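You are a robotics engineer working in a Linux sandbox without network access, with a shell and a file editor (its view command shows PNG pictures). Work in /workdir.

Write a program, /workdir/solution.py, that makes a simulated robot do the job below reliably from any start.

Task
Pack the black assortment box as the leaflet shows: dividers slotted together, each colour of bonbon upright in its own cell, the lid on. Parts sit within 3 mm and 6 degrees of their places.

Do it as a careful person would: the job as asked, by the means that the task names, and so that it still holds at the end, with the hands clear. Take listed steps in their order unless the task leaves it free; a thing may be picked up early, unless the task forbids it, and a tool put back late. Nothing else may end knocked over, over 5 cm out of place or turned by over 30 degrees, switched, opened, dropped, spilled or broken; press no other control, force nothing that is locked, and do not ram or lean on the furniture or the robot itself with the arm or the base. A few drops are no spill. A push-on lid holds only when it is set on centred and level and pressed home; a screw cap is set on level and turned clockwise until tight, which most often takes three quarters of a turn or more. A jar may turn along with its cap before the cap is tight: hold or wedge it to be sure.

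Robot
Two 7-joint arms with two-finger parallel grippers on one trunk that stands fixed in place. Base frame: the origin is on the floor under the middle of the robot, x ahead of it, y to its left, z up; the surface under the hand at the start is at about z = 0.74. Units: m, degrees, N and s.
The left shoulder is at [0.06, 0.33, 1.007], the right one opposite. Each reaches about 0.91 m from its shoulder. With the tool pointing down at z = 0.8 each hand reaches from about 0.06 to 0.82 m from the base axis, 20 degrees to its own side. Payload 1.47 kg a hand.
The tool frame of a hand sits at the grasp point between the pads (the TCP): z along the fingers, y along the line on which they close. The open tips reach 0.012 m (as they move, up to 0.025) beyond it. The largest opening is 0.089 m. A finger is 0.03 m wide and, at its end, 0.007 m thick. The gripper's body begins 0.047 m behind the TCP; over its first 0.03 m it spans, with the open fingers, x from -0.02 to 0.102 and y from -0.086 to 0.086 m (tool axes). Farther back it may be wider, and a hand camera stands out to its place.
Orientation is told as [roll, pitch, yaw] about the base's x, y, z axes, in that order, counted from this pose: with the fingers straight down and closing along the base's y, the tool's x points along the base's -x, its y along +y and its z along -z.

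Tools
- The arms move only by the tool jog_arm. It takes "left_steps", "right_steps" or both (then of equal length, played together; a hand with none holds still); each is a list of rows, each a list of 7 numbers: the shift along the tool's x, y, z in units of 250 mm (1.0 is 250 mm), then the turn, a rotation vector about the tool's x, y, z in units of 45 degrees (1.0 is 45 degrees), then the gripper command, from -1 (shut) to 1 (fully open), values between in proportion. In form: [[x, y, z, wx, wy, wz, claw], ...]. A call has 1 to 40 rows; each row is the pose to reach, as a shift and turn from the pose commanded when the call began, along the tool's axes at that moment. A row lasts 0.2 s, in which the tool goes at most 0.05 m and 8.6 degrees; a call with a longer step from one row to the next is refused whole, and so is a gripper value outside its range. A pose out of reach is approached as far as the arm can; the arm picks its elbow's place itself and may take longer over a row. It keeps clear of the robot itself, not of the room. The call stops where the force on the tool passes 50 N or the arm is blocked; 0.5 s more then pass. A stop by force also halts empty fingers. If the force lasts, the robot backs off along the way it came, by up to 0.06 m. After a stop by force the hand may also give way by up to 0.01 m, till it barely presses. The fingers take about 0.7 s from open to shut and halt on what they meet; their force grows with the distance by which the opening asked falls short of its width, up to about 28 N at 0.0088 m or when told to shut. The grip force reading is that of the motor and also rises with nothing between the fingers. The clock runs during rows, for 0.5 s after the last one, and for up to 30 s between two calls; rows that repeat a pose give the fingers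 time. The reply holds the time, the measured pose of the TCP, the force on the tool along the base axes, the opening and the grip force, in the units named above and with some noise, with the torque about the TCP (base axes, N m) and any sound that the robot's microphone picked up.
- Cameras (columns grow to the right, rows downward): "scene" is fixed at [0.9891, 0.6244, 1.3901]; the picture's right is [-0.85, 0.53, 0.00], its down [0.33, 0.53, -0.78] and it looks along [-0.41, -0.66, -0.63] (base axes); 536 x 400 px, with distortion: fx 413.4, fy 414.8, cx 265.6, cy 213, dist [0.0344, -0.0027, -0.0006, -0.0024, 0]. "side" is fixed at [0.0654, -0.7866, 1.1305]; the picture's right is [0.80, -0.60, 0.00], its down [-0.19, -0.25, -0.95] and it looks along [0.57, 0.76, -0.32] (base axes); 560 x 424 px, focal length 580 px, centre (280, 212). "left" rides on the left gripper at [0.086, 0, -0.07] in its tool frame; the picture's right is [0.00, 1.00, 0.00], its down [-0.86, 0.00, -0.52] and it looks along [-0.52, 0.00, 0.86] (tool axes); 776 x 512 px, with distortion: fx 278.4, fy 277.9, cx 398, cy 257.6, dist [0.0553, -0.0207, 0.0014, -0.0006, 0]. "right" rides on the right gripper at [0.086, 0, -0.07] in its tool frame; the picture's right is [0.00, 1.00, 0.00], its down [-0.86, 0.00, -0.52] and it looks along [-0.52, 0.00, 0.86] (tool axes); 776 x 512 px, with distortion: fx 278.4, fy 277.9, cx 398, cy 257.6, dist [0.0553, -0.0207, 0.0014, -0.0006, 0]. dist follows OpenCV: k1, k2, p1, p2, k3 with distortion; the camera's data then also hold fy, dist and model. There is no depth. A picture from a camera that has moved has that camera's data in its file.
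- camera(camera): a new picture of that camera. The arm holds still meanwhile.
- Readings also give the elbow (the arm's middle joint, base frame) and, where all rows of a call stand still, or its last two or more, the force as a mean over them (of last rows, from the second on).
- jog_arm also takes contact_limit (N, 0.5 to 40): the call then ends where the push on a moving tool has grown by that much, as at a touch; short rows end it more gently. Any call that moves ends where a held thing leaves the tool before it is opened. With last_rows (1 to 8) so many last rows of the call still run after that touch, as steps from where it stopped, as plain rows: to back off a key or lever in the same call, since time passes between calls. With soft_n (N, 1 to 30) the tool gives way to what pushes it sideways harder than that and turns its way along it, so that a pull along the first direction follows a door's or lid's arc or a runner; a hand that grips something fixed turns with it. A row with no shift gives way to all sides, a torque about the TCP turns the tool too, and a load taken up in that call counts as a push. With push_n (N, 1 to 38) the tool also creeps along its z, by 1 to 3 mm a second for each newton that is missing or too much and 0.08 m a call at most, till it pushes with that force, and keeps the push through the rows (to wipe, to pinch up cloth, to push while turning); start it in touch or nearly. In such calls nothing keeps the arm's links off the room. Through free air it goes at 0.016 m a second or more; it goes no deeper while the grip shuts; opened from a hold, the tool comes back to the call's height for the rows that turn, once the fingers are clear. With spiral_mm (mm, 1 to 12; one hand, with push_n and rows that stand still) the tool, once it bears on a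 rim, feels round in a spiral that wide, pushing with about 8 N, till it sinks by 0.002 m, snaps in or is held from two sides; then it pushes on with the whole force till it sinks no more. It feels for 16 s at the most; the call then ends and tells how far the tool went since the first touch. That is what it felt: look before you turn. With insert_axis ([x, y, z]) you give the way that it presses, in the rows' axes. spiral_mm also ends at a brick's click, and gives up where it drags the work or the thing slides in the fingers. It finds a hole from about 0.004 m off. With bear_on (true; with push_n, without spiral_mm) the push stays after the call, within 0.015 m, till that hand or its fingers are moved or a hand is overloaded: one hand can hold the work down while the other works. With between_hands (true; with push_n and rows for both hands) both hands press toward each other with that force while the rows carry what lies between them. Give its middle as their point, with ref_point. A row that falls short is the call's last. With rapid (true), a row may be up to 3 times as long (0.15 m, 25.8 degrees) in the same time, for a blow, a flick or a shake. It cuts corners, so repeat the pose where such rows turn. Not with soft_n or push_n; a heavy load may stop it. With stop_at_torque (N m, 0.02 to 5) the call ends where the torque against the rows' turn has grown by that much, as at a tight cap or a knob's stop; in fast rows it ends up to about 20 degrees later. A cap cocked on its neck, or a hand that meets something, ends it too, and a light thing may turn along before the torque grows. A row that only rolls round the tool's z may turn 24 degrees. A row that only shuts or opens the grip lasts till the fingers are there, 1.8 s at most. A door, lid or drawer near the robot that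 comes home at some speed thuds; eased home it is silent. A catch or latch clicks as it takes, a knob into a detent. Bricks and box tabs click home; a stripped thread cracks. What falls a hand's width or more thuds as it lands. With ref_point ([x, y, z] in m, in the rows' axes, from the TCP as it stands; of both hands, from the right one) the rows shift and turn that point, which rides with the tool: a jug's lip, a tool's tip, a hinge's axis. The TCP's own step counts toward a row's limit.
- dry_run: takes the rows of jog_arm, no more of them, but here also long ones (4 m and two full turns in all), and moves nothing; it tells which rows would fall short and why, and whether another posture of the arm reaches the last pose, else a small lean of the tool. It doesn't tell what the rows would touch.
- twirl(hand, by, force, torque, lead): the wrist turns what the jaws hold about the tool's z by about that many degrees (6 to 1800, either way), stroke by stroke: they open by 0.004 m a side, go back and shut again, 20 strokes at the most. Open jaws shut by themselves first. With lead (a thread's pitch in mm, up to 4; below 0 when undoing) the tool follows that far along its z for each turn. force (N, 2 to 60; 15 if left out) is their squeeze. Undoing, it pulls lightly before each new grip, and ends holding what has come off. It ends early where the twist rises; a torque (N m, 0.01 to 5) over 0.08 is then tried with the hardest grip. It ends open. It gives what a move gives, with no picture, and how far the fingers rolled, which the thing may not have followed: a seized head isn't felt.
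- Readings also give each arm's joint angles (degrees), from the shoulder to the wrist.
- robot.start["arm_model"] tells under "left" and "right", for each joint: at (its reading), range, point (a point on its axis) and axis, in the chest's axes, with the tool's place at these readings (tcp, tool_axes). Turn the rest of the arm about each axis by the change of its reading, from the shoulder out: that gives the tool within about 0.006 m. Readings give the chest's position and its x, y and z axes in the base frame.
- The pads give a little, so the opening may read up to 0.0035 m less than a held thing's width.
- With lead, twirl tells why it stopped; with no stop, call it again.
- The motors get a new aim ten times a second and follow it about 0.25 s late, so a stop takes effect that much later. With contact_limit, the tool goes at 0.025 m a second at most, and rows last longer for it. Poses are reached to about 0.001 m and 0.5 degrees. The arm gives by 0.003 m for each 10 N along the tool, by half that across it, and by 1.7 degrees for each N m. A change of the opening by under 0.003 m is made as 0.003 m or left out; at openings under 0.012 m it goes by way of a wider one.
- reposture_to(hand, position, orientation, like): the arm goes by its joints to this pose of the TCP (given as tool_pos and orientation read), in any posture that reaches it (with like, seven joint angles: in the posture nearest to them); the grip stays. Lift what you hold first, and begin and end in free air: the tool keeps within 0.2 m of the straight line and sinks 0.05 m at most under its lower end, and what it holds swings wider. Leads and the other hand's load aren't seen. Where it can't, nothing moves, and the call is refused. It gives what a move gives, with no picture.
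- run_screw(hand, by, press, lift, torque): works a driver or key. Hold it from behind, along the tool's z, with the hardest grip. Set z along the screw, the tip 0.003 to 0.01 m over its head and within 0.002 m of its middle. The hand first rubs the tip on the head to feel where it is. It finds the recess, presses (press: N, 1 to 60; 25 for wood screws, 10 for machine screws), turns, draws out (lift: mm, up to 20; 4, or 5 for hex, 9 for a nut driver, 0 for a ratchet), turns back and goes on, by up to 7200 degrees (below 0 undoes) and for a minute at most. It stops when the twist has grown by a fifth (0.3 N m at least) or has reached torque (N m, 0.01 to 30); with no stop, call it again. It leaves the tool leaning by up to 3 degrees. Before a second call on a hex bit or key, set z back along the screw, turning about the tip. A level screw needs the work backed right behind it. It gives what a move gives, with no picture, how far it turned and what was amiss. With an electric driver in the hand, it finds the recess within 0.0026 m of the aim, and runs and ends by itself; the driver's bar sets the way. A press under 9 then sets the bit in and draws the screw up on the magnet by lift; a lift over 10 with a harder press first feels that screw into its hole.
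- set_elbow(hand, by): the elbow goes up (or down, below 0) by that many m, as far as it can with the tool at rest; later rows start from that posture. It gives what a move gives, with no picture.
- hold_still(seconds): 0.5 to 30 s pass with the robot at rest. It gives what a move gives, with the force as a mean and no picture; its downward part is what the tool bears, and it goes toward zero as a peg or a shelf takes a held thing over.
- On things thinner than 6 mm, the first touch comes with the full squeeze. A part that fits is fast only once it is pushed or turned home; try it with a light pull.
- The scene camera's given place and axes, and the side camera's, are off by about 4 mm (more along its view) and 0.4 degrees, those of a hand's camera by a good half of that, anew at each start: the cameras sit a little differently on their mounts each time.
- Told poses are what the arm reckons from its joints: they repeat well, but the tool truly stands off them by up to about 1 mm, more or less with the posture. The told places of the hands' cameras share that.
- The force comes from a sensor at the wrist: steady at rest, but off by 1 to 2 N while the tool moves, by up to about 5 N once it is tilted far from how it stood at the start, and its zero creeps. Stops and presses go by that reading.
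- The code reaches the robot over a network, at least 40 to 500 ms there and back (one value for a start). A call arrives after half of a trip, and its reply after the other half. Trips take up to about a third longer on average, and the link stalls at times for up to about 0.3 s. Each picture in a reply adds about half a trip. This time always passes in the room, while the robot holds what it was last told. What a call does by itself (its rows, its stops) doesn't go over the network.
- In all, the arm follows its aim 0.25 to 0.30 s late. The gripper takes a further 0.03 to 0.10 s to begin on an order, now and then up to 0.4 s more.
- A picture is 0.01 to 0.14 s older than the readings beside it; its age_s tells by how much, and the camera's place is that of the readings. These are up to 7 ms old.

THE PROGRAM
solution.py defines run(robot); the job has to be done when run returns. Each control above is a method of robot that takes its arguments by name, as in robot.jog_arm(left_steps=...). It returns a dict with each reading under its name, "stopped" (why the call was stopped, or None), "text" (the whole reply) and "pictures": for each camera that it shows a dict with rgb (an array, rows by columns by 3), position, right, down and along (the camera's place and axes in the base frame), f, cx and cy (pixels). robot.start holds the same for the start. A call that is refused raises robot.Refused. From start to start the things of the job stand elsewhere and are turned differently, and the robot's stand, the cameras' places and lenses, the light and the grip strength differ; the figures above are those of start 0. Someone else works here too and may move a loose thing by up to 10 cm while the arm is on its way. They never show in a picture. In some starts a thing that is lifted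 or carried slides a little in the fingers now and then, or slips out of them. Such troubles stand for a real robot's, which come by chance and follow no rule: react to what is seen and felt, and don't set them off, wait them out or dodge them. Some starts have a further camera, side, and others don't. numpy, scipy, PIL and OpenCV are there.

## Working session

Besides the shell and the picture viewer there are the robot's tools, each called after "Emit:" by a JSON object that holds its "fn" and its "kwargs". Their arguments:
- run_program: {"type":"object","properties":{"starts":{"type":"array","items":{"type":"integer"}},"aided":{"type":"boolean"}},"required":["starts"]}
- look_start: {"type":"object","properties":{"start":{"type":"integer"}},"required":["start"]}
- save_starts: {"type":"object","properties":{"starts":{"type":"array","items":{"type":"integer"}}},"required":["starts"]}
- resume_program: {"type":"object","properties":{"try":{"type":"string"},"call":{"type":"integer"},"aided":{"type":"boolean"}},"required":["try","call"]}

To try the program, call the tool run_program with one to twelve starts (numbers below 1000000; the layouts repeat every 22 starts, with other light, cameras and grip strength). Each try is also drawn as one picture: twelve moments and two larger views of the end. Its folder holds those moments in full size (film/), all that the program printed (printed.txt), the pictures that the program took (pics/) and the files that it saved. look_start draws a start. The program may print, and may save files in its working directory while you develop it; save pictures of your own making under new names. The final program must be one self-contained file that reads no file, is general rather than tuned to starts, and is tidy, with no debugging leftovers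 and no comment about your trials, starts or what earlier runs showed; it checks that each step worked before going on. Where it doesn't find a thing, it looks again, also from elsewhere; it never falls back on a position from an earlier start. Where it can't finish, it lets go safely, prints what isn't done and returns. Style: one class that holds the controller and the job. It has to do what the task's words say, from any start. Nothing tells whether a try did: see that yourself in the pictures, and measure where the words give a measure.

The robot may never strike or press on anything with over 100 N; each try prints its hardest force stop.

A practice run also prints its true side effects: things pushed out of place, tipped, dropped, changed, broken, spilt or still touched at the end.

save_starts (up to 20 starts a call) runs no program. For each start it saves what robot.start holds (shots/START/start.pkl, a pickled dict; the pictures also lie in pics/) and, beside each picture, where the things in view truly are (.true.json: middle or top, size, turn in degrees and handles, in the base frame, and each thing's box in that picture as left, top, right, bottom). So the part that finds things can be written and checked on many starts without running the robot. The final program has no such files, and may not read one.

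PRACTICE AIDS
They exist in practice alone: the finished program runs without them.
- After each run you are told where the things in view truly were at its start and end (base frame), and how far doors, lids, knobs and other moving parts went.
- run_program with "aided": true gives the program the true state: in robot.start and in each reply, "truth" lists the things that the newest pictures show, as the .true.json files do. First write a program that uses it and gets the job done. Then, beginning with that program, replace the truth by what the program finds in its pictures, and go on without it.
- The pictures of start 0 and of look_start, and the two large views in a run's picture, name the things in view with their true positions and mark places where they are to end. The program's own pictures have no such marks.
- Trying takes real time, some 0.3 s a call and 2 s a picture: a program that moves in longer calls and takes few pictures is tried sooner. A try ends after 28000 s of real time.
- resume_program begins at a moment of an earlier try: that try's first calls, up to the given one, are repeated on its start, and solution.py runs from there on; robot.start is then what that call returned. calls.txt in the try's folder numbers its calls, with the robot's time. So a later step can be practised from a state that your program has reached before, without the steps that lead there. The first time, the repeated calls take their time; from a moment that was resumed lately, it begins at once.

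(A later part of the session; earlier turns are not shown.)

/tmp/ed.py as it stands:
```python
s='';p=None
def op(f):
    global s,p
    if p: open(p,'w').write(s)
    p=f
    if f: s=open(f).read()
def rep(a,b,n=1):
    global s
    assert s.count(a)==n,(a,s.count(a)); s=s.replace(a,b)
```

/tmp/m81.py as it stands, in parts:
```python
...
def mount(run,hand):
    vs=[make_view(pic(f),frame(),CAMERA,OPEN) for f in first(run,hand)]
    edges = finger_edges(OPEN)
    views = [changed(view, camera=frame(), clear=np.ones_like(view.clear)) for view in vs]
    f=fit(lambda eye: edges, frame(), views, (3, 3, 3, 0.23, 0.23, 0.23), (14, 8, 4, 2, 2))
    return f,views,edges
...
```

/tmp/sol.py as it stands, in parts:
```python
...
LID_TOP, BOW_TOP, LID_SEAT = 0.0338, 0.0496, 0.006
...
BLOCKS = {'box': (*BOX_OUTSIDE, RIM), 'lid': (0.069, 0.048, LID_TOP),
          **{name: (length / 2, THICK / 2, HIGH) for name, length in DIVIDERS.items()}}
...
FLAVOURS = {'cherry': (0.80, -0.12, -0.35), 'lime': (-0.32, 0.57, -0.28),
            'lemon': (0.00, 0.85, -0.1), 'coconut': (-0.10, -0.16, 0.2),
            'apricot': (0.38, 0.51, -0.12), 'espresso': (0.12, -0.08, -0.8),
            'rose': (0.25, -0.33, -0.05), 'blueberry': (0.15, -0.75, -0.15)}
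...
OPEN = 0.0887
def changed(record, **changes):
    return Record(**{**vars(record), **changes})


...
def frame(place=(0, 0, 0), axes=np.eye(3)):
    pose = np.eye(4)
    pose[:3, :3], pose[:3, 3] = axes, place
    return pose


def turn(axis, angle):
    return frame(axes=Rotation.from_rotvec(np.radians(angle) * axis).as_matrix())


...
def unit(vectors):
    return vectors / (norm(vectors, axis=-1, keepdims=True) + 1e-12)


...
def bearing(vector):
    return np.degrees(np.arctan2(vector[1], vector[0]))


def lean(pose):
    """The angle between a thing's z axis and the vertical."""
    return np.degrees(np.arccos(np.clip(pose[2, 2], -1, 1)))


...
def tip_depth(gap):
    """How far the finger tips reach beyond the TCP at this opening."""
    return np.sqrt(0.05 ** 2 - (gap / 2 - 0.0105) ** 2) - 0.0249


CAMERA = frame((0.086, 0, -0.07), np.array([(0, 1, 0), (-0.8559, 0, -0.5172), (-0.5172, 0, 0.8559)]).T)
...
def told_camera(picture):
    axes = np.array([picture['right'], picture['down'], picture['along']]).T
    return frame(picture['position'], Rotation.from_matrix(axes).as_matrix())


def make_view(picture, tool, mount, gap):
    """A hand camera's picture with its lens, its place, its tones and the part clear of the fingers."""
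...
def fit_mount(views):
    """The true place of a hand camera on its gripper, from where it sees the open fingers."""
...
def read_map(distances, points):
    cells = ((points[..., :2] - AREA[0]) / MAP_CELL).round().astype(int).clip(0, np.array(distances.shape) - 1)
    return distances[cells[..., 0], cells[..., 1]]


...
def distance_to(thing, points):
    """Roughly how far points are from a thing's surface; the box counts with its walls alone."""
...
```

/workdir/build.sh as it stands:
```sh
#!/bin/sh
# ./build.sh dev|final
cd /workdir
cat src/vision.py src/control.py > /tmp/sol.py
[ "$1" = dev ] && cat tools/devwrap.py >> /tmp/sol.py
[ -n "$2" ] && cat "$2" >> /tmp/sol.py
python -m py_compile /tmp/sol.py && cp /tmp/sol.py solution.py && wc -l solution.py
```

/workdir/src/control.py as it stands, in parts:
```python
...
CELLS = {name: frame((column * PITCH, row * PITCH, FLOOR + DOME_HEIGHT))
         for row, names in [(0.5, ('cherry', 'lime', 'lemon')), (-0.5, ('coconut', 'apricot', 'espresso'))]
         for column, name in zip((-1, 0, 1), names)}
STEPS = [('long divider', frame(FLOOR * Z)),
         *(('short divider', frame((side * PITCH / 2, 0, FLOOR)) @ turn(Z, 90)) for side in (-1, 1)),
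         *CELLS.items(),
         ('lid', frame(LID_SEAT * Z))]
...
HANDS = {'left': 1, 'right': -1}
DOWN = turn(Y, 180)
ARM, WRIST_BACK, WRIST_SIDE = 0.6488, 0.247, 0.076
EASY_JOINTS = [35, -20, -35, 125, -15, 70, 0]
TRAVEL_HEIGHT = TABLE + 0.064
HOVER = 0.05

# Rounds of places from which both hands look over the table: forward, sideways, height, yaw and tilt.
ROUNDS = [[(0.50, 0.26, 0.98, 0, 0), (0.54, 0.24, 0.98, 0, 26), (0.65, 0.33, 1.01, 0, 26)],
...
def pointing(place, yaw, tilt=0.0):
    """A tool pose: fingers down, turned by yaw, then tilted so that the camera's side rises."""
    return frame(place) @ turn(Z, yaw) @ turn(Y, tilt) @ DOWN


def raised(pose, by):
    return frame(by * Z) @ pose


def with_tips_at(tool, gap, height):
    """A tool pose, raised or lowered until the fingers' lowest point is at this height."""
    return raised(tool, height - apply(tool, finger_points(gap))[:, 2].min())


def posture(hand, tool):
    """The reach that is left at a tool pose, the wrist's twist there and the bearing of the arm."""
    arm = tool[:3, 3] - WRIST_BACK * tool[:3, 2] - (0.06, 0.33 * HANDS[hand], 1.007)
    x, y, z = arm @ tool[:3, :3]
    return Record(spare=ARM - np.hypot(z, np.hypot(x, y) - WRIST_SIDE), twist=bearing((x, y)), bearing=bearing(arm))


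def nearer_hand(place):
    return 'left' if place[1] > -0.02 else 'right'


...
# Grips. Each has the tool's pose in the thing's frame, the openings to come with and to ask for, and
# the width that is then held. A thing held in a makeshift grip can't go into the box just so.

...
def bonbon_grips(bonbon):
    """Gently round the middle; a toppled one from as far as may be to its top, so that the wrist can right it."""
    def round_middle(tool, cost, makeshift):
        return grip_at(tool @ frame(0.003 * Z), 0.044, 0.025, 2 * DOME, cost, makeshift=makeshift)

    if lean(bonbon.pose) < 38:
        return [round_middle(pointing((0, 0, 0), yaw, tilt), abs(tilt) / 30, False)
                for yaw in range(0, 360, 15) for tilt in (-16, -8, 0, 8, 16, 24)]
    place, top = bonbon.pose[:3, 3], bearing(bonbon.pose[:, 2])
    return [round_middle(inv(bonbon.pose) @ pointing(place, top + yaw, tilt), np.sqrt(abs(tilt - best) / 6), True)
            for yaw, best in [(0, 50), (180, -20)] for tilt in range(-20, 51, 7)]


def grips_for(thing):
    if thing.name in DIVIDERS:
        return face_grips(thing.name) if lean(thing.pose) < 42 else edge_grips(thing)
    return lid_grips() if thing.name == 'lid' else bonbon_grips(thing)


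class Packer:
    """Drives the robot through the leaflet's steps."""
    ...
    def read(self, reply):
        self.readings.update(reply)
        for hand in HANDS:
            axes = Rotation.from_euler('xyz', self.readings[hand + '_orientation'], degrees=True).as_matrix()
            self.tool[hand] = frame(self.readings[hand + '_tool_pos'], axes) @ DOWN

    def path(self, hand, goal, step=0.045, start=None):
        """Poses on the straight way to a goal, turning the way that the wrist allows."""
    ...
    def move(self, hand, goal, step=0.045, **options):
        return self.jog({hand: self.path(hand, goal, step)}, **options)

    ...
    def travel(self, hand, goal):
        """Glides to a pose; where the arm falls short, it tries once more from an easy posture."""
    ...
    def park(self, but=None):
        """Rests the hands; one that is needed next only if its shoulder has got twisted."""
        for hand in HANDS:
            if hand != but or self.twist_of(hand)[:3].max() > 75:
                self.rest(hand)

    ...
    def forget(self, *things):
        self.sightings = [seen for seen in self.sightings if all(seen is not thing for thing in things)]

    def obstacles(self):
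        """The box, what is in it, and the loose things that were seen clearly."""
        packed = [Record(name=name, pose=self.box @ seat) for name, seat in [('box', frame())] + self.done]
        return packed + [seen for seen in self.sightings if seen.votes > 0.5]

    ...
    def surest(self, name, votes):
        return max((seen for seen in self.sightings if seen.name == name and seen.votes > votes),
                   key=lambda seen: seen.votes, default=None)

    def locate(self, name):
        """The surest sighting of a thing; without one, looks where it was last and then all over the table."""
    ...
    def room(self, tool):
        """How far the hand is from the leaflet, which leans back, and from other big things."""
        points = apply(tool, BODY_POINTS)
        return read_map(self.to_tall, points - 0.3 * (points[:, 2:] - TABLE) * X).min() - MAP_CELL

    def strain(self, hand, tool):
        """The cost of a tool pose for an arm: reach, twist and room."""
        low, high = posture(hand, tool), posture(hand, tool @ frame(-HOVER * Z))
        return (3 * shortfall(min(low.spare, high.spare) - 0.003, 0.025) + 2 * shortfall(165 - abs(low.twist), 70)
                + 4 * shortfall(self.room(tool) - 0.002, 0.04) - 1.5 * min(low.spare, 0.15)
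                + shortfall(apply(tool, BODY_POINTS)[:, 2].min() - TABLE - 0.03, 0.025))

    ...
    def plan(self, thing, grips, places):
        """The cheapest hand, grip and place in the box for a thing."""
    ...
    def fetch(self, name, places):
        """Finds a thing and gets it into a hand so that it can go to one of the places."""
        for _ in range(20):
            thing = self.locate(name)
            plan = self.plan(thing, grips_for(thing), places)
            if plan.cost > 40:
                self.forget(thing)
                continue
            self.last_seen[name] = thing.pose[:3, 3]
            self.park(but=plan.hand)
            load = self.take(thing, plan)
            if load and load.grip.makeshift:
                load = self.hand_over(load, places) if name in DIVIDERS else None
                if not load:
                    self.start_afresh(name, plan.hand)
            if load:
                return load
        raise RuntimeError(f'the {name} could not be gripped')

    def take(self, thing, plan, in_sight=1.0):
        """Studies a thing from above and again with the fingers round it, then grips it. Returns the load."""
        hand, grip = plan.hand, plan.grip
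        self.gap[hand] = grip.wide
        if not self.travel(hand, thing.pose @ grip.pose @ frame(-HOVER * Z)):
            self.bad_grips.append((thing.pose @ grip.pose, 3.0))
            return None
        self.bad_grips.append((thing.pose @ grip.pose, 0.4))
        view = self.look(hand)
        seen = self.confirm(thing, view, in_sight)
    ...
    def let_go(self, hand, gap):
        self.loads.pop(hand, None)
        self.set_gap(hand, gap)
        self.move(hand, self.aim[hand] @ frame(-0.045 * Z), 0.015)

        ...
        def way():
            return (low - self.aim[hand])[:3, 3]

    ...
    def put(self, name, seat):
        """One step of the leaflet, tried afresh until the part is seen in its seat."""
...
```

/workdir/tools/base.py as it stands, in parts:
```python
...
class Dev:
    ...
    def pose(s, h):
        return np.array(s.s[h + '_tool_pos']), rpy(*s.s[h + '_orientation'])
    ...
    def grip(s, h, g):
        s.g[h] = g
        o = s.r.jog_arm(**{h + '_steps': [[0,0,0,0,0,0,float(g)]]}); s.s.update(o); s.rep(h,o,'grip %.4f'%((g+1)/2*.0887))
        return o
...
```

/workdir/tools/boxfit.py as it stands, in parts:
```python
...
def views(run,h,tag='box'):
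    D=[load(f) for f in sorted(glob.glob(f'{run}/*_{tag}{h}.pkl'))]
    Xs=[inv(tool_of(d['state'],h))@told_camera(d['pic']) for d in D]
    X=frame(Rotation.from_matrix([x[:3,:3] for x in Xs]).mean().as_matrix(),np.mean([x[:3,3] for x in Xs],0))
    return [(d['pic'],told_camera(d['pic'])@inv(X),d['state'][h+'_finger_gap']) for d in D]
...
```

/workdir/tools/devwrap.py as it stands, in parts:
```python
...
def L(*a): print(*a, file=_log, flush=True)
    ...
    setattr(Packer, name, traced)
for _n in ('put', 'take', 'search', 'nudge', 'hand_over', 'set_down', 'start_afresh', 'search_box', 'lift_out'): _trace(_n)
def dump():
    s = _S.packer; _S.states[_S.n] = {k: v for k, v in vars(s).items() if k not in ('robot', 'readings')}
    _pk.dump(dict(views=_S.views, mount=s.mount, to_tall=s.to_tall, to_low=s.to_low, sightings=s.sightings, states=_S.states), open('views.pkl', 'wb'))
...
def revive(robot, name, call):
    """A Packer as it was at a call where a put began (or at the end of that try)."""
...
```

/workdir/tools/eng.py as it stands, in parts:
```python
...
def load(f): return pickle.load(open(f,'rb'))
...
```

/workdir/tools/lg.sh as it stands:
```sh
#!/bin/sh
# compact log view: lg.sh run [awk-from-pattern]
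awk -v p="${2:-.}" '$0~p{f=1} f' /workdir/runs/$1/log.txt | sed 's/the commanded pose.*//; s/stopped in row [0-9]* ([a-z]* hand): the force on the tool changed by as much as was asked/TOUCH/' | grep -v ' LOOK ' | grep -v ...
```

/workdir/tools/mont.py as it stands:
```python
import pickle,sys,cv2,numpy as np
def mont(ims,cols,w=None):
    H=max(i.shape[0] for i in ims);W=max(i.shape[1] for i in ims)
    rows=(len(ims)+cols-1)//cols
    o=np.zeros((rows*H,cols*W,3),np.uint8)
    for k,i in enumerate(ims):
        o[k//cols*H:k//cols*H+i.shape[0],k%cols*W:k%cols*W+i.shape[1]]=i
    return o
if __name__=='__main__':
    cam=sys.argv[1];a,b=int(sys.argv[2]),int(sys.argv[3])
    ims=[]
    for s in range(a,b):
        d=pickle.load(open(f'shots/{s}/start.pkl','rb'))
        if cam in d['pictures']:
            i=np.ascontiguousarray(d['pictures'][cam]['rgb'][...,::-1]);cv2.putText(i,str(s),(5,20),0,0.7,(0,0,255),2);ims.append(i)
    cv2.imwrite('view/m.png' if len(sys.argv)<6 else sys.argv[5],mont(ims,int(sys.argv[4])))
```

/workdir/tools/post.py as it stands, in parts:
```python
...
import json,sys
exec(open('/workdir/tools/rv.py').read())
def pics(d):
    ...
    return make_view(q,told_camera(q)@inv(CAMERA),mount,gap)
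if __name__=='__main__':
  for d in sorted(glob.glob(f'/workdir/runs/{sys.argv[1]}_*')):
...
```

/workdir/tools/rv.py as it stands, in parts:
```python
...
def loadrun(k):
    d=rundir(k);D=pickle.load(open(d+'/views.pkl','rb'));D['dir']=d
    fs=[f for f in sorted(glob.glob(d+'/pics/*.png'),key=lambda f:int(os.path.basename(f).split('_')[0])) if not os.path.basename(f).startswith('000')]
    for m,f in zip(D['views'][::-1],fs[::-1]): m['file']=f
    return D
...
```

```bash
cd /workdir && cat > /tmp/reach.py <<'E'
exec(open('/workdir/tools/rv.py').read())
from multiprocessing import Pool
def one(d):
    D=pickle.load(open(d+'/views.pkl','rb'));st=D['states'][min(D['states'])]
    s=Packer.__new__(Packer);vars(s).update(st);rng=np.random.default_rng(1);out=[]
    all_=list(s.sightings)
    for name,seat in STEPS[3:]:
        t=s.surest(name,0.6)
        if not t: continue
        if t.pose[0,3]<0.66: continue
        s.sightings=[x for x in all_ if x is not t]
        for k in range(10):
            a=rng.uniform(-80,80);r=rng.uniform(0.06,0.1)
            p=frame((r*np.cos(np.radians(a)),r*np.sin(np.radians(a)),0))@t.pose
            R=0.05 if name=='lid' else 0.02
            if read_map(s.to_tall,p[:3,3])<R or min(distance_to(o,p[None,:3,3]).min() for o in s.obstacles())<R: continue
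            pl=s.plan(changed(t,pose=p),grips_for(changed(t,pose=p)),[seat@turn(Z,y) for y in range(0,360,30 if name in FLAVOURS else 180)])
            tool=p@pl.grip.pose
            out.append((os.path.basename(d),name,p[:2,3].round(3).tolist(),round(pl.cost,1),pl.grip.makeshift,round(posture(pl.hand,tool).spare,3),round(float(s.room(tool)),3),round(180-lean(tool))))
        s.sightings=all_
    return out
if __name__=='__main__':
    res=sum(Pool(8).map(one,sorted(glob.glob('/workdir/runs/042_*'))),[])
    for kind in ('lid','bonbon'):
        r=[x for x in res if (x[1]=='lid')==(kind=='lid')]
        print(kind,len(r),'>40:',sum(x[3]>40 for x in r),'>10:',sum(x[3]>10 for x in r),'makeshift',sum(x[4] for x in r))
    for x in res:
        if x[3]>10: print(x)
E
nproc; time python3 /tmp/reach.py
```

```text
2
lid 114 >40: 18 >10: 19 makeshift 0
bonbon 104 >40: 9 >10: 14 makeshift 0
('042_start100', 'apricot', [0.854, -0.041], np.float64(336.6), False, np.float64(-0.019), -0.004, 24)
('042_start100', 'apricot', [0.837, -0.086], np.float64(26.7), False, np.float64(0.009), 0.0, 24)
('042_start103', 'lid', [0.949, 0.2], np.float64(198.8), False, np.float64(-0.013), 0.106, 44)
('042_start103', 'lid', [0.952, 0.166], np.float64(302.8), False, np.float64(-0.021), 0.076, 44)
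('042_start103', 'lid', [0.913, 0.086], np.float64(134.2), False, np.float64(-0.002), -0.004, 44)
('042_start103', 'lid', [0.941, 0.208], np.float64(98.5), False, np.float64(-0.005), 0.114, 44)
('042_start103', 'lid', [0.922, 0.094], np.float64(147.8), False, np.float64(-0.008), 0.004, 44)
('042_start104', 'apricot', [0.839, -0.036], np.float64(189.6), False, np.float64(-0.007), -0.004, 24)
('042_start104', 'apricot', [0.842, -0.162], np.float64(66.0), False, np.float64(0.024), -0.004, 24)
('042_start104', 'apricot', [0.849, -0.079], np.float64(128.3), False, np.float64(-0.002), -0.004, 24)
('042_start104', 'apricot', [0.847, -0.089], np.float64(69.0), False, np.float64(0.004), -0.004, 24)
('042_start105', 'espresso', [0.787, -0.022], np.float64(22.9), False, np.float64(0.005), 0.028, 16)
('042_start105', 'lid', [0.965, 0.267], np.float64(297.4), False, np.float64(-0.021), 0.136, 44)
('042_start105', 'lid', [0.946, 0.249], np.float64(87.4), False, np.float64(-0.004), 0.112, 44)
('042_start105', 'lid', [0.968, 0.233], np.float64(378.7), False, np.float64(-0.027), 0.1, 44)
('042_start105', 'lid', [0.929, 0.154], np.float64(84.4), False, np.float64(-0.003), 0.016, 44)
('042_start105', 'lid', [0.958, 0.276], np.float64(202.0), False, np.float64(-0.013), 0.142, 44)
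('042_start105', 'lid', [0.938, 0.161], np.float64(165.6), False, np.float64(-0.01), 0.024, 44)
('042_start107', 'lid', [0.942, 0.259], np.float64(41.9), False, np.float64(-0.0), 0.06, 44)
('042_start107', 'lid', [0.912, 0.186], np.float64(67.2), False, np.float64(0.022), -0.004, 44)
('042_start109', 'lemon', [0.896, -0.369], np.float64(169.4), False, np.float64(-0.01), 0.02, 24)
('042_start109', 'lemon', [0.882, -0.334], np.float64(37.1), False, np.float64(0.001), 0.004, 24)
('042_start109', 'lemon', [0.889, -0.335], np.float64(113.1), False, np.float64(-0.006), 0.004, 24)
('042_start110', 'cherry', [0.852, -0.172], np.float64(25.6), False, np.float64(0.017), 0.0, 24)
('042_start110', 'cherry', [0.847, -0.08], np.float64(40.7), False, np.float64(0.0), 0.004, 24)
('042_start110', 'cherry', [0.867, -0.175], np.float64(68.8), False, np.float64(0.005), -0.004, 24)
('042_start110', 'cherry', [0.852, -0.174], np.float64(25.6), False, np.float64(0.017), 0.0, 24)
('042_start81', 'lid', [0.95, 0.199], np.float64(221.0), False, np.float64(-0.015), 0.112, 44)
('042_start81', 'lid', [0.932, 0.181], np.float64(26.8), False, np.float64(0.001), 0.092, 44)
('042_start81', 'lid', [0.954, 0.165], np.float64(325.7), False, np.float64(-0.023), 0.076, 44)
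('042_start81', 'lid', [0.915, 0.085], np.float64(158.1), False, np.float64(-0.004), -0.004, 44)
('042_start81', 'lid', [0.943, 0.207], np.float64(120.4), False, np.float64(-0.006), 0.12, 44)
('042_start81', 'lid', [0.924, 0.093], np.float64(171.7), False, np.float64(-0.01), 0.004, 44)
real	0m7.170s
user	0m12.406s
sys	0m0.167s
```

```bash
cd /workdir && cat > /tmp/e.py <<'E'
exec(open('tools/ed.py').read())
op('src/control.py')
rep("""DOWN = turn(Y, 180)
""","""SHOULDERS = {hand: np.array((0.06, 0.33 * side, 1.007)) for hand, side in HANDS.items()}
DOWN = turn(Y, 180)
""")
rep("- (0.06, 0.33 * HANDS[hand], 1.007)","- SHOULDERS[hand]")
rep("""HOVER = 0.05
""","""HOVER = 0.05
HOPELESS = 40
""")
rep('''    """Gently round the middle; a toppled one from as far as may be to its top, so that the wrist can right it."""
''','''    """Gently round the middle; a toppled one from as far as may be to its top, so that the wrist can right it.

    The steep tilts reach farther, and serve to move an upright one to a better spot.
    """
''')
rep("""        return [round_middle(pointing((0, 0, 0), yaw, tilt), abs(tilt) / 30, False)
                for yaw in range(0, 360, 15) for tilt in (-16, -8, 0, 8, 16, 24)]
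""","""        return [round_middle(pointing((0, 0, 0), yaw, tilt), abs(tilt) / 30 + 8 * (tilt > 24), tilt > 24)
                for yaw in range(0, 360, 15) for tilt in (-16, -8, 0, 8, 16, 24, 34, 44)]
""")
rep("""            if plan.cost > 40:
                self.forget(thing)
                continue
""","""            if plan.cost > HOPELESS:
                self.forget(thing)
                if name == 'lid':
                    self.draw_nearer(thing)
                continue
""")
rep('''    def take(self, thing, plan, in_sight=1.0):
''','''    def draw_nearer(self, lid):
        """Sets shut fingers lightly on the near edge of a lid whose bow is out of reach, and slides it this way."""
        middle = lid.pose[:3, 3]
        hand = nearer_hand(middle)
        out = unit((middle - SHOULDERS[hand]) * (1, 1, 0))
        to_edge = 1 / max(abs(out @ lid.pose[:3, :2]) / np.subtract(BLOCKS['lid'][:2], 0.02))
        tips = pointing(middle - to_edge * out, bearing(out) + 180, 55)
        tool = with_tips_at(tips @ frame(-tip_depth(0) * Z), 0, middle[2] + LID_TOP)
        if self.strain(hand, tool) > HOPELESS:
            return
        self.park(but=hand)
        self.gap[hand] = 0.0
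        if self.travel(hand, raised(tool, 0.015)):
            self.move(hand, raised(tool, -0.006), 0.002, contact_limit=2)
            self.move(hand, raised(self.aim[hand], -0.001))
            self.move(hand, frame(-0.06 * out) @ self.aim[hand], 0.005)
        self.move(hand, raised(self.aim[hand], 0.03), 0.01)
        self.gap[hand] = OPEN / 2
        self.last_seen['lid'] = middle - 0.06 * out

    def take(self, thing, plan, in_sight=1.0):
''')
op(None)
op('tools/devwrap.py')
rep("'search_box', 'lift_out')","'search_box', 'lift_out', 'draw_nearer')")
op(None)
E
python3 /tmp/e.py; python3 /tmp/reach.py | grep -v "'lid'"
cat > /tmp/x.py <<'E'
def run(robot):
    try:
        s = revive(robot, '042_start81', 9)
        P = _gl.glob('/workdir/runs/047_start125/pics/*.json')
        import json
        for hand in HANDS:
            fs = sorted(f for f in P if f.endswith(hand + '.json'))[:4]
            vs = []
            for f in fs:
                q = json.load(open(f)); q['rgb'] = cv2.imread(f[:-5] + '.png')[..., ::-1]
                vs.append(make_view(q, told_camera(q) @ inv(CAMERA), CAMERA, OPEN))
            s.mount[hand] = fit_mount(vs)
        s.told = Packer(s.robot).told
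        s.sightings = [t for t in s.sightings if t.name in ('rose', 'blueberry')]
        s.done = list(STEPS[:9]); s.last_seen['lid'] = np.array((0.863, 0.163, 0.74))
        s.gap = {h: s.readings[h + '_finger_gap'] for h in HANDS}
        s.put(*STEPS[9]); s.park()
    except Exception: L('!!', _tb.format_exc()); print(_tb.format_exc()[-300:])
    dump()
E
./build.sh dev /tmp/x.py; cp /tmp/x.py tools/x_farlid.py
```

```text
lid 114 >40: 18 >10: 19 makeshift 0
bonbon 104 >40: 0 >10: 2 makeshift 14
('042_start104', 'apricot', [0.849, -0.079], np.float64(10.3), True, np.float64(0.045), 0.028, 44)
('042_start109', 'lemon', [0.889, -0.335], np.float64(10.2), True, np.float64(0.031), 0.025, 44)
1619 solution.py
```

Emit:
{"fn": "resume_program", "kwargs": {"try": "047_start125", "call": 144, "aided": true}}

```text
start 125: the program ran to its end; ended at 426 s after 46 calls; force stops 0; side effects: none; picture: runs/048_start125/film.png
truly, at the start (base frame, m): long divider middle [0.685, 0.196, 0.755], turned -97.0 degrees; short divider middle [0.606, 0.206, 0.755], turned -97.0 degrees; short divider middle [0.645, 0.201, 0.755], turned -97.0 degrees; lemon bonbon middle [0.545, -0.326, 0.753], turned -24.0 degrees; espresso bonbon middle [0.534, -0.038, 0.753], turned 66.0 degrees; cherry bonbon middle [0.639, -0.184, 0.761], turned 98.0 degrees; apricot bonbon middle [0.537, 0.088, 0.753], turned -147.0 degrees; coconut bonbon middle [0.743, -0.147, 0.753], turned 119.0 degrees; lime bonbon middle [0.738, -0.242, 0.753], turned -64.0 degrees; clear gift lid middle [0.863, 0.163, 0.766], turned -101.0 degrees; divider holder middle [0.645, 0.201, 0.746], turned -97.0 degrees; rose bonbon middle [0.602, -0.258, 0.761], turned -90.0 degrees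; marble slab middle [0.633, -0.285, 0.744], turned -90.0 degrees; blueberry bonbon middle [0.664, -0.312, 0.761], turned -90.0 degrees; assortment box middle [0.653, -0.04, 0.751], turned -90.0 degrees
truly, at the end (base frame, m): long divider middle [0.654, -0.041, 0.757], turned -90.0 degrees; short divider middle [0.654, -0.02, 0.757], turned 0.0 degrees; short divider middle [0.654, -0.062, 0.757], turned 0.0 degrees; lemon bonbon middle [0.674, -0.083, 0.759], turned -89.0 degrees; espresso bonbon middle [0.633, -0.083, 0.759], turned -58.0 degrees; cherry bonbon middle [0.674, 0.001, 0.759], turned 35.0 degrees; apricot bonbon middle [0.633, -0.041, 0.759], turned 6.0 degrees; coconut bonbon middle [0.634, 0.002, 0.759], turned 94.0 degrees; lime bonbon middle [0.676, -0.041, 0.759], turned 81.0 degrees; clear gift lid middle [0.654, -0.04, 0.772], turned -90.0 degrees; rose bonbon middle [0.602, -0.258, 0.761], turned -90.0 degrees; marble slab middle [0.633, -0.285, 0.744], turned -90.0 degrees; blueberry bonbon middle [0.664, -0.312, 0.761], turned -90.0 degrees; divider holder middle [0.644, 0.201, 0.746], turned -97.0 degrees
```

```bash
cd /workdir; tools/lg.sh 048_start125 | cut -c1-190 | head -70
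```

```text
== PUT lid at call 3
   !! search lid
4 !! REPOSTURE left [23.5, -32.8, -39.0, 137.9, -20.9, 70.0, -3.2] None
5 t324 check_cells/locate/search/look_down/travel l [762.7 128.1 878.7] e[-0.3 0.1 -1.4]0.5 F[0.4 0.6 0.1] g75.3/0.1 q[32 -25 9]
7 t327 check_cells/locate/search/look_down/travel l [849.4 198.6 869.8] e[-0.2 0.6 -0.4]0.1 F[0.4 0.6 0.1] g75.3/0.0 q[21 -23 4]
   FIT refit_box box [653.4 -42.7 740.0] y-89.9 l0.0 d[0.0 0.0 0.0][0.0 0.0 -0.0] 0.00/0 TRUE [654 -41 751] y-90 t0
10 t337 check_cells/look_down/travel l [597.3 -10.0 828.9] e[0.2 0.2 -1.2]0.1 F[0.4 0.4 0.3] g75.3/0.0 q[44 -13 -5]
   FIT refit_box box [654.5 -40.9 740.4] y-90.0 l0.0 d[1.1 1.8 0.4][-0.0 -0.0 -0.2] 0.97/144 TRUE [654 -41 751] y-90 t0
   CELL [-0.7 0.0] cherry [675.5 1.1] TRUE [674 1 759] y35 t0
   CELL [1.0 0.3] lime [675.5 -40.9] TRUE [676 -40 759] y81 t0
   CELL [-0.6 0.1] lemon [675.5 -82.9] TRUE [674 -83 759] y-89 t0
   CELL [1.2 0.4] coconut [633.5 1.1] TRUE [634 2 759] y94 t0
   CELL [-0.6 -0.2] apricot [633.5 -40.9] TRUE [633 -41 759] y6 t0
   CELL [0.1 -0.1] espresso [633.5 -82.9] TRUE [633 -83 759] y-58 t0
   PLAN lid [958 179 741] lean 2 left yaw 170 tilt 45 cost 313.18 crowd 0.00 room 0.088 twist 0 spare -0.022
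   !! draw_nearer
12 t342 draw_nearer/travel l [912.2 186.8 817.9] e[1.4 -0.3 3.6]0.3 F[0.5 0.1 1.4] g0.0/22.4 q[13 -3 -15]
13 t343 draw_nearer/travel l [909.8 187.7 811.0] e[-1.0 0.6 -3.3]0.3 F[0.5 0.4 0.1] g0.0/22.4 q[13 -3 -15]
14 t348 draw_nearer/travel/rest l [380.5 461.2 980.7] e[0.5 1.2 0.7]0.2 F[0.7 0.3 0.2] g0.0/22.6 q[4 -23 -12]
15 t353 draw_nearer/travel l [910.4 187.8 812.7] e[-0.4 0.7 -1.6]0.3 F[0.4 0.6 0.0] g0.0/23.3 q[13 -3 -17]
16 t356 draw_nearer l [911.7 187.3 800.8] e[0.9 0.2 7.5]0.2 F[0.8 0.5 0.8] g0.0/21.9 q[13 -3 -16] TOUCH; 
17 t356 draw_nearer l [910.7 187.8 801.0] e[-1.0 0.5 1.2]0.1 F[1.2 -0.2 1.8] g0.0/22.2 q[13 -3 -16]
18 t360 draw_nearer l [851.6 197.5 800.8] e[-0.9 0.3 1.0]0.1 F[1.2 0.2 2.3] g0.0/21.4 q[7 8 -22]
19 t361 draw_nearer l [851.1 197.9 829.2] e[-1.4 0.7 -0.6]0.1 F[0.7 0.3 0.1] g0.0/22.7 q[8 6 -22]
   !! search lid
21 t371 locate/search/look_down/travel l [815.1 154.6 870.0] e[-0.2 0.5 -0.2]0.2 F[0.5 0.4 0.2] g45.0/0.1 q[19 -8 16]
23 t373 locate/search/look_down/travel l [870.1 211.4 869.3] e[-15.2 -12.7 -0.9]0.2 F[0.4 0.2 0.1] g45.0/0.1 q[11 -6 10] !! left hand out of reach, approached as far as the arm can: row 5 (r
24 t374 locate/search/look_down/travel l [870.9 211.9 870.3] e[-14.4 -12.2 0.1]0.2 F[0.5 0.2 0.3] g45.0/0.0 q[10 -6 10] !! left hand out of reach, approached as far as the arm can: row 1 (ro
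25 t379 locate/search/look_down/travel/rest l [379.7 461.1 979.1] e[-0.3 1.1 -0.9]0.1 F[0.6 0.2 0.6] g45.0/0.1 q[-5 -15 -16]
26 t384 locate/search/look_down/travel l [869.5 231.4 873.2] e[-15.8 7.3 3.0]0.8 F[1.0 0.3 0.3] g45.0/0.1 q[9 -5 8] !! left hand out of reach, approached as far as the arm can: row 17 (row 1
27 t385 locate/search/look_down/travel l [869.8 231.5 873.4] e[-15.5 7.4 3.2]0.8 F[0.6 0.4 0.3] g45.0/0.1 q[9 -5 8] !! left hand out of reach, approached as far as the arm can: row 1 (row 1:
   FIT refit_box box [654.5 -40.9 740.0] y-90.0 l0.0 d[0.0 0.0 0.0][0.0 0.0 0.0] 0.00/0 TRUE [654 -41 751] y-90 t0
   PLAN lid [903 195 741] lean 1 left yaw 178 tilt 41 cost 1.63 crowd 0.00 room 0.100 twist 12 spare 0.024
30 t396 take/travel l [854.7 196.4 839.7] e[-0.1 0.3 -0.9]0.2 F[0.4 0.4 0.0] g74.7/0.1 q[16 -9 14]
   FIT confirm lid [902.4 194.8 740.5] y88.3 l0.3 d[-0.1 0.1 -0.4][0.3 -0.0 0.0] 1.00/68 TRUE [902 195 766] y-92 t0
32 t399 take l [888.1 195.1 801.8] e[0.6 -0.1 -0.4]0.2 F[0.5 0.2 0.2] g74.7/0.0 q[14 -8 13]
   FIT study lid [902.4 194.7 740.6] y88.1 l0.9 d[-0.1 -0.2 0.1][-0.1 0.9 -0.1] 0.97/116 TRUE [902 195 766] y-92 t0
   FIT study lid [902.4 194.6 740.6] y88.3 l0.8 d[0.0 -0.0 -0.0][-0.2 -0.3 0.1] 1.00/50 TRUE [902 195 766] y-92 t0
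34 t401 take/close_on/settle l [888.0 195.0 802.6] e[0.5 -0.8 -0.1]0.1 F[0.4 0.1 0.2] g74.7/0.0 q[14 -8 13]
35 t402 take/close_on/settle l [887.4 196.6 802.6] e[0.3 0.2 0.1]0.1 F[0.5 0.0 0.2] g74.7/0.1 q[14 -8 13]
36 t404 take/close_on/set_gap l [887.4 196.6 802.8] e[0.3 0.2 0.3]0.1 F[0.6 0.2 0.2] g52.1/28.1 q[14 -8 13]
37 t408 slide_home/carry/travel l [639.6 -40.4 841.4] e[-0.3 0.5 -0.9]0.3 F[0.3 0.2 -0.3] g52.1/27.2 q[70 -40 54]
   HELD lid true-thought(tool) [-0.4 -0.2 0.0] tilt 0 vs 0
   FIT carry lid [-28.8 -0.0 56.8] y-90.1 l139.4 d[0.1 -0.0 -0.2][0.5 0.1 0.1] 0.95/53 
   FIT refit_box box [654.6 -40.6 740.1] y-90.0 l0.0 d[0.1 0.2 0.1][0.0 0.0 0.0] 0.61/71 TRUE [654 -41 751] y-90 t0
39 t410 slide_home l [639.9 -40.8 828.8] e[0.5 -0.0 -0.2]0.3 F[0.2 0.2 -0.2] g52.1/28.4 q[71 -40 55]
40 t414 slide_home l [639.6 -41.1 808.6] e[0.2 -0.3 5.6]0.4 F[0.5 0.1 0.9] g52.1/27.9 q[70 -40 56] TOUCH; 
41 t416 slide_home l [639.1 -40.5 808.5] e[-0.5 0.6 13.9]0.9 F[-0.3 0.2 1.7] g52.1/28.1 q[71 -40 56] TOUCH; 
42 t418 slide_home/let_go/set_gap l [638.9 -40.2 808.0] e[-0.2 0.3 -0.5]0.6 F[0.3 0.3 0.1] g64.8/0.2 q[70 -40 56]
43 t419 slide_home/let_go l [609.4 -40.0 842.0] e[-0.1 0.3 -0.4]0.6 F[0.1 0.5 0.1] g64.8/0.0 q[78 -45 57]
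44 t421 slide_home/is_seated/look_down/travel l [560.1 -41.0 850.7] e[0.6 -0.1 0.6]0.4 F[0.3 0.2 0.2] g64.8/0.0 q[59 -23 38]
   FIT is_seated lid [654.3 -40.5 746.4] y89.9 l0.1 d[-0.2 0.3 0.4][0.1 -0.0 -0.1] 1.00/68 TRUE [654 -40 772] y-90 t0
```

View /workdir/runs/048_start125/film.png

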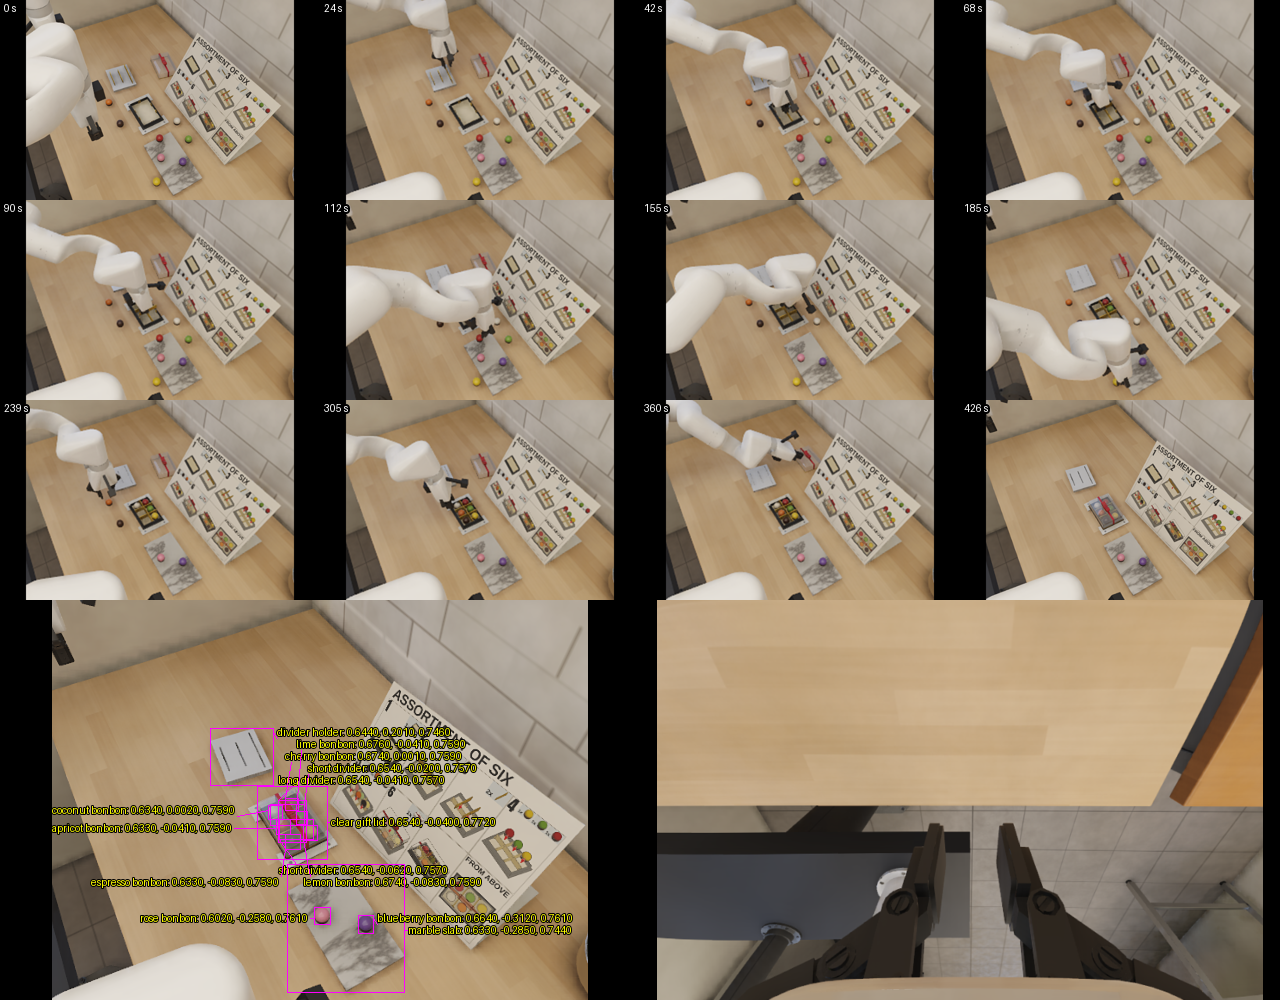

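```bash
cd /workdir && grep '== PUT' runs/042_start104/log.txt; N=$(grep '== PUT cherry' runs/042_start104/log.txt | sed 's/.*call //'); cat > /tmp/x.py <<E
def run(robot):
    try:
        s = revive(robot, '042_start104', $N)
        for name, far in [('apricot', (0.849, -0.079)), ('lemon', (0.835, -0.2)), ('espresso', (0.84, -0.035))]:
            t = s.locate(name)
            steep = [changed(g, hands=('right',)) for g in grips_for(t) if g.makeshift and lean(g.pose) < 140]
            p = changed(t, pose=frame((*far, 0.752)))
            fp = s.plan(p, steep, [frame()])
            if fp.cost > 20: L('!! skip', name); continue
            s.park(but='right')
            load = s.take(t, s.plan(t, steep, [frame()]))
            if not load: L('!! no load'); continue
            goal = p.pose @ fp.grip.pose
            if s.travel('right', raised(goal, 0.015)):
                s.move('right', raised(goal, -0.006), 0.0015, contact_limit=2)
            s.let_go('right', 0.044); s.park()
            s.last_seen[name] = t.pose[:3, 3]
            s.put(name, CELLS[name]); s.done.append((name, CELLS[name]))
        s.park()
    except Exception: L('!!', _tb.format_exc()); print(_tb.format_exc()[-300:])
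    dump()
E
./build.sh dev /tmp/x.py; cp /tmp/x.py tools/x_farbonbon.py
```

```text
== PUT long divider at call 9
== PUT short divider at call 24
== PUT short divider at call 38
== PUT cherry at call 52
== PUT lime at call 76
== PUT lemon at call 91
== PUT coconut at call 103
== PUT apricot at call 117
== PUT espresso at call 140
== PUT lid at call 154
1621 solution.py
```

Emit:
{"fn": "resume_program", "kwargs": {"try": "042_start104", "call": 52, "aided": true}}

```text
start 104: the program ran to its end; ended at 394 s after 135 calls; force stops 0; side effects: none; picture: runs/049_start104/film.png
truly, at the start (base frame, m): long divider middle [0.572, 0.136, 0.755], turned -92.0 degrees; short divider middle [0.492, 0.138, 0.755], turned -92.0 degrees; short divider middle [0.532, 0.137, 0.755], turned -92.0 degrees; lemon bonbon middle [0.54, -0.026, 0.753], turned -80.0 degrees; espresso bonbon middle [0.658, -0.126, 0.753], turned 18.0 degrees; cherry bonbon middle [0.668, -0.187, 0.753], turned -24.0 degrees; apricot bonbon middle [0.786, -0.078, 0.753], turned 138.0 degrees; coconut bonbon middle [0.634, 0.116, 0.753], turned -128.0 degrees; lime bonbon middle [0.588, -0.179, 0.761], turned -97.0 degrees; clear gift lid middle [0.742, 0.198, 0.766], turned -99.0 degrees; rose bonbon middle [0.497, -0.209, 0.761], turned -115.0 degrees; blueberry bonbon middle [0.531, -0.284, 0.761], turned -115.0 degrees; divider holder middle [0.532, 0.137, 0.746], turned -92.0 degrees; marble slab middle [0.514, -0.247, 0.744], turned -115.0 degrees; assortment box middle [0.653, 0.01, 0.751], turned -90.0 degrees
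truly, at the end (base frame, m): long divider middle [0.654, 0.009, 0.757], turned -90.0 degrees; short divider middle [0.654, 0.03, 0.757], turned 0.0 degrees; short divider middle [0.655, -0.012, 0.757], turned 0.0 degrees; lemon bonbon middle [0.675, -0.034, 0.759], turned -138.0 degrees; espresso bonbon middle [0.633, -0.034, 0.759], turned -38.0 degrees; cherry bonbon middle [0.668, -0.187, 0.753], turned -24.0 degrees; apricot bonbon middle [0.786, -0.078, 0.753], turned 138.0 degrees; coconut bonbon middle [0.634, 0.116, 0.753], turned -128.0 degrees; lime bonbon middle [0.588, -0.179, 0.761], turned -97.0 degrees; clear gift lid middle [0.742, 0.198, 0.766], turned -99.0 degrees; blueberry bonbon middle [0.531, -0.284, 0.761], turned -115.0 degrees; marble slab middle [0.514, -0.247, 0.744], turned -115.0 degrees; rose bonbon middle [0.497, -0.209, 0.761], turned -115.0 degrees; divider holder middle [0.531, 0.137, 0.746], turned -92.0 degrees
```

```bash
cd /workdir && tools/lg.sh 049_start104 | grep -E 'PLAN|!!|== PUT|stance|CELL|set_gap|set_down|take [lr]' | cut -c1-175 | head -90
```

```text
   PLAN apricot [849 -79 752] lean 0 right yaw -180 tilt 44 cost 10.50 crowd 0.57 room 0.028 twist -33 spare 0.045
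   PLAN apricot [785 -82 753] lean 0 right yaw -165 tilt 44 cost 9.47 crowd 0.14 room 0.088 twist -8 spare 0.112
7 t119 take r [768.9 -82.5 766.7] e[-2.3 -0.3 2.1]0.2 F[-0.4 -0.4 1.2] g44.0/0.0 q[27 -3 -26] TOUCH; 
   FIT stance apricot [785.5 -78.4 752.0] y-0.0 l0.0 d[-0.4 -0.1 3.2][-0.0 0.0 -0.0] 0.78/57 TRUE [786 -78 753] y138 t0
9 t121 take/let_go/set_gap r [769.0 -82.6 766.7] e[0.1 -0.1 0.0]0.0 F[-0.1 -0.6 0.9] g44.0/0.0 q[27 -3 -26]
   !! take failed apricot
!! no load
   PLAN lemon [835 -200 752] lean 0 right yaw -180 tilt 44 cost 9.63 crowd 0.26 room 0.044 twist -19 spare 0.091
   PLAN lemon [540 -28 751] lean 0 right yaw 150 tilt 44 cost 9.73 crowd 0.42 room 0.328 twist -89 spare 0.212
13 t130 take r [526.8 -19.8 767.5] e[-0.1 -0.5 0.2]0.5 F[-0.6 -0.8 2.0] g44.0/0.6 q[110 -68 58]
   FIT stance lemon [540.2 -27.0 751.5] y-72.8 l10.0 d[0.1 0.0 0.0][9.4 5.2 -73.0] 0.99/67 TRUE [540 -26 753] y-80 t0
15 t132 take/close_on/set_gap r [526.8 -19.8 768.4] e[-0.1 -0.3 1.0]0.3 F[-0.2 -1.0 2.2] g27.2/5.8 q[110 -68 58]
18 t141 let_go/set_gap r [820.0 -200.1 767.9] e[0.0 0.0 -0.1]0.1 F[0.0 -0.8 0.1] g43.5/0.0 q[27 -17 -13]
== PUT lemon at call 20
   !! search_box lemon
   !! search lemon
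   PLAN lemon [834 -202 752] lean 0 right yaw 30 tilt -16 cost 4.35 crowd 0.03 room 0.045 twist -157 spare 0.006
41 t191 take r [828.4 -204.0 774.8] e[0.3 0.1 0.7]0.2 F[-0.2 -0.2 0.2] g43.5/0.2 q[19 -33 144]
   FIT stance lemon [834.1 -200.6 751.9] y-0.0 l0.0 d[0.8 0.5 -1.1][0.0 -0.0 -0.0] 0.80/88 TRUE [835 -200 753] y-50 t0
44 t194 take/close_on/set_gap r [828.9 -203.6 773.0] e[0.0 0.0 -0.0]0.2 F[0.2 -0.5 0.2] g27.2/5.3 q[18 -33 144]
52 t212 drop_in/let_go/set_gap r [672.5 -28.5 796.2] e[0.9 -0.1 0.1]0.2 F[-0.2 -0.3 -0.3] g30.0/0.0 q[36 -8 -84]
   CELL [-0.0 -0.3] lemon [674.8 -33.6] TRUE [675 -34 759] y-138 t0
   PLAN espresso [840 -35 752] lean 0 right yaw -165 tilt 44 cost 10.02 crowd 0.33 room 0.032 twist -11 spare 0.045
   PLAN espresso [657 -124 755] lean 0 right yaw -165 tilt 44 cost 9.25 crowd 0.00 room 0.216 twist -9 spare 0.243
58 t225 take r [643.5 -130.2 767.7] e[0.7 -0.4 -0.2]0.2 F[0.4 -0.7 0.5] g44.0/0.0 q[-8 42 -54]
   FIT stance espresso [657.4 -125.9 752.1] y0.0 l0.0 d[-0.2 -0.0 -0.0][0.0 -0.0 0.0] 0.77/50 TRUE [658 -126 753] y18 t0
60 t227 take/close_on/set_gap r [643.1 -130.3 767.7] e[0.1 -0.4 -0.2]0.2 F[0.3 -0.6 0.3] g27.2/5.6 q[-8 42 -54]
63 t236 let_go/set_gap r [825.8 -39.2 767.5] e[0.0 0.0 -0.1]0.0 F[0.2 -0.5 0.2] g44.0/0.1 q[39 -27 -24]
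66 !! REPOSTURE right [23.7, -32.8, -39.0, 137.8, -21.2, 70.1, -3.2] None
== PUT espresso at call 66
   !! search_box espresso
   !! search espresso
   PLAN espresso [839 -40 754] lean 0 right yaw -165 tilt 44 cost 9.77 crowd 0.11 room 0.032 twist -11 spare 0.048
87 t289 take r [826.5 -39.1 766.5] e[0.4 -0.2 1.2]0.4 F[-0.3 -0.7 1.9] g44.0/0.1 q[30 -13 -2]
   FIT stance espresso [841.3 -34.7 747.7] y-0.0 l0.0 d[0.4 0.2 -1.8][-0.0 0.0 -0.0] 0.82/54 TRUE [841 -35 753] y18 t0
93 t295 take/let_go/set_gap r [826.5 -38.9 766.4] e[-0.0 -0.2 2.9]0.4 F[-1.1 -1.1 4.9] g44.0/0.7 q[30 -13 -2]
   !! take failed espresso
   PLAN espresso [841 -35 748] lean 0 right yaw -135 tilt 44 cost 12.54 crowd 1.76 room 0.020 twist 43 spare 0.031
98 t310 take r [829.1 -46.0 766.8] e[0.1 -0.3 0.5]0.3 F[-0.1 -1.0 1.4] g44.0/0.2 q[21 -5 -72]
   FIT stance espresso [840.8 -34.7 746.9] y-0.8 l9.4 d[1.0 0.2 -3.5][7.1 6.2 -1.2] 0.81/47 TRUE [841 -35 753] y18 t0
101 t313 take/let_go/set_gap r [829.4 -45.9 766.8] e[0.0 -0.1 0.0]0.1 F[-0.1 -0.5 1.0] g44.0/0.4 q[21 -5 -72]
   !! take failed espresso
   PLAN espresso [841 -35 747] lean 0 left yaw 150 tilt 44 cost 12.98 crowd 1.96 room 0.024 twist -10 spare 0.017
106 t329 take l [826.7 -26.9 772.5] e[0.3 -0.7 -0.1]0.2 F[0.3 -0.3 0.2] g44.4/0.0 q[25 1 -18]
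   FIT stance espresso [840.5 -34.9 752.1] y0.0 l0.0 d[0.9 -1.1 -4.8][-0.0 -0.0 0.0] 0.66/41 TRUE [841 -35 753] y18 t0
109 t332 take/close_on/set_gap l [827.0 -27.6 768.3] e[-0.1 -0.2 0.3]0.0 F[-0.1 0.1 1.4] g27.2/6.3 q[25 1 -18]
   !! start_afresh espresso left
   !! set_down
110 t336 start_afresh/empty/set_down/travel l [480.0 -14.3 785.9] e[-0.0 0.0 -1.0]0.1 F[0.2 -0.5 -0.5] g27.2/5.9 q[-31 61 -83]
111 t340 start_afresh/empty/set_down l [480.1 -14.7 768.2] e[0.1 -0.4 2.3]0.1 F[0.6 -0.4 0.2] g27.2/6.4 q[-30 59 -84] TOUCH; 
112 t341 start_afresh/empty/let_go/set_gap l [480.1 -14.7 768.2] e[0.0 0.0 0.0]0.1 F[0.6 -0.2 0.0] g43.5/0.0 q[-30 59 -84]
   !! search espresso
115 !! REPOSTURE left [23.5, -32.8, -38.8, 138.0, -21.3, 70.0, -2.8] None
   PLAN espresso [481 -30 754] lean 0 right yaw -60 tilt -0 cost -0.35 crowd 0.00 room 0.340 twist 84 spare 0.208
123 t373 take r [480.8 -30.7 773.7] e[0.9 0.0 -0.9]0.3 F[-0.2 -0.7 0.1] g44.0/0.1 q[53 -18 -94]
   FIT stance espresso [480.0 -30.9 752.1] y-0.0 l0.0 d[0.0 -0.2 -0.6][0.0 -0.0 -0.0] 0.89/65 TRUE [480 -31 753] y-41 t0
126 t376 take/close_on/set_gap r [479.9 -31.1 773.8] e[0.4 -0.5 -0.7]0.2 F[-0.3 -0.9 0.3] g27.6/6.5 q[53 -18 -94]
131 t385 drop_in/let_go/set_gap r [633.3 -34.0 794.6] e[0.5 -0.7 0.0]0.1 F[-0.1 -0.9 0.0] g30.0/0.1 q[41 -19 -102]
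   CELL [-0.1 -0.4] espresso [633.0 -33.8] TRUE [633 -34 759] y-38 t0
```

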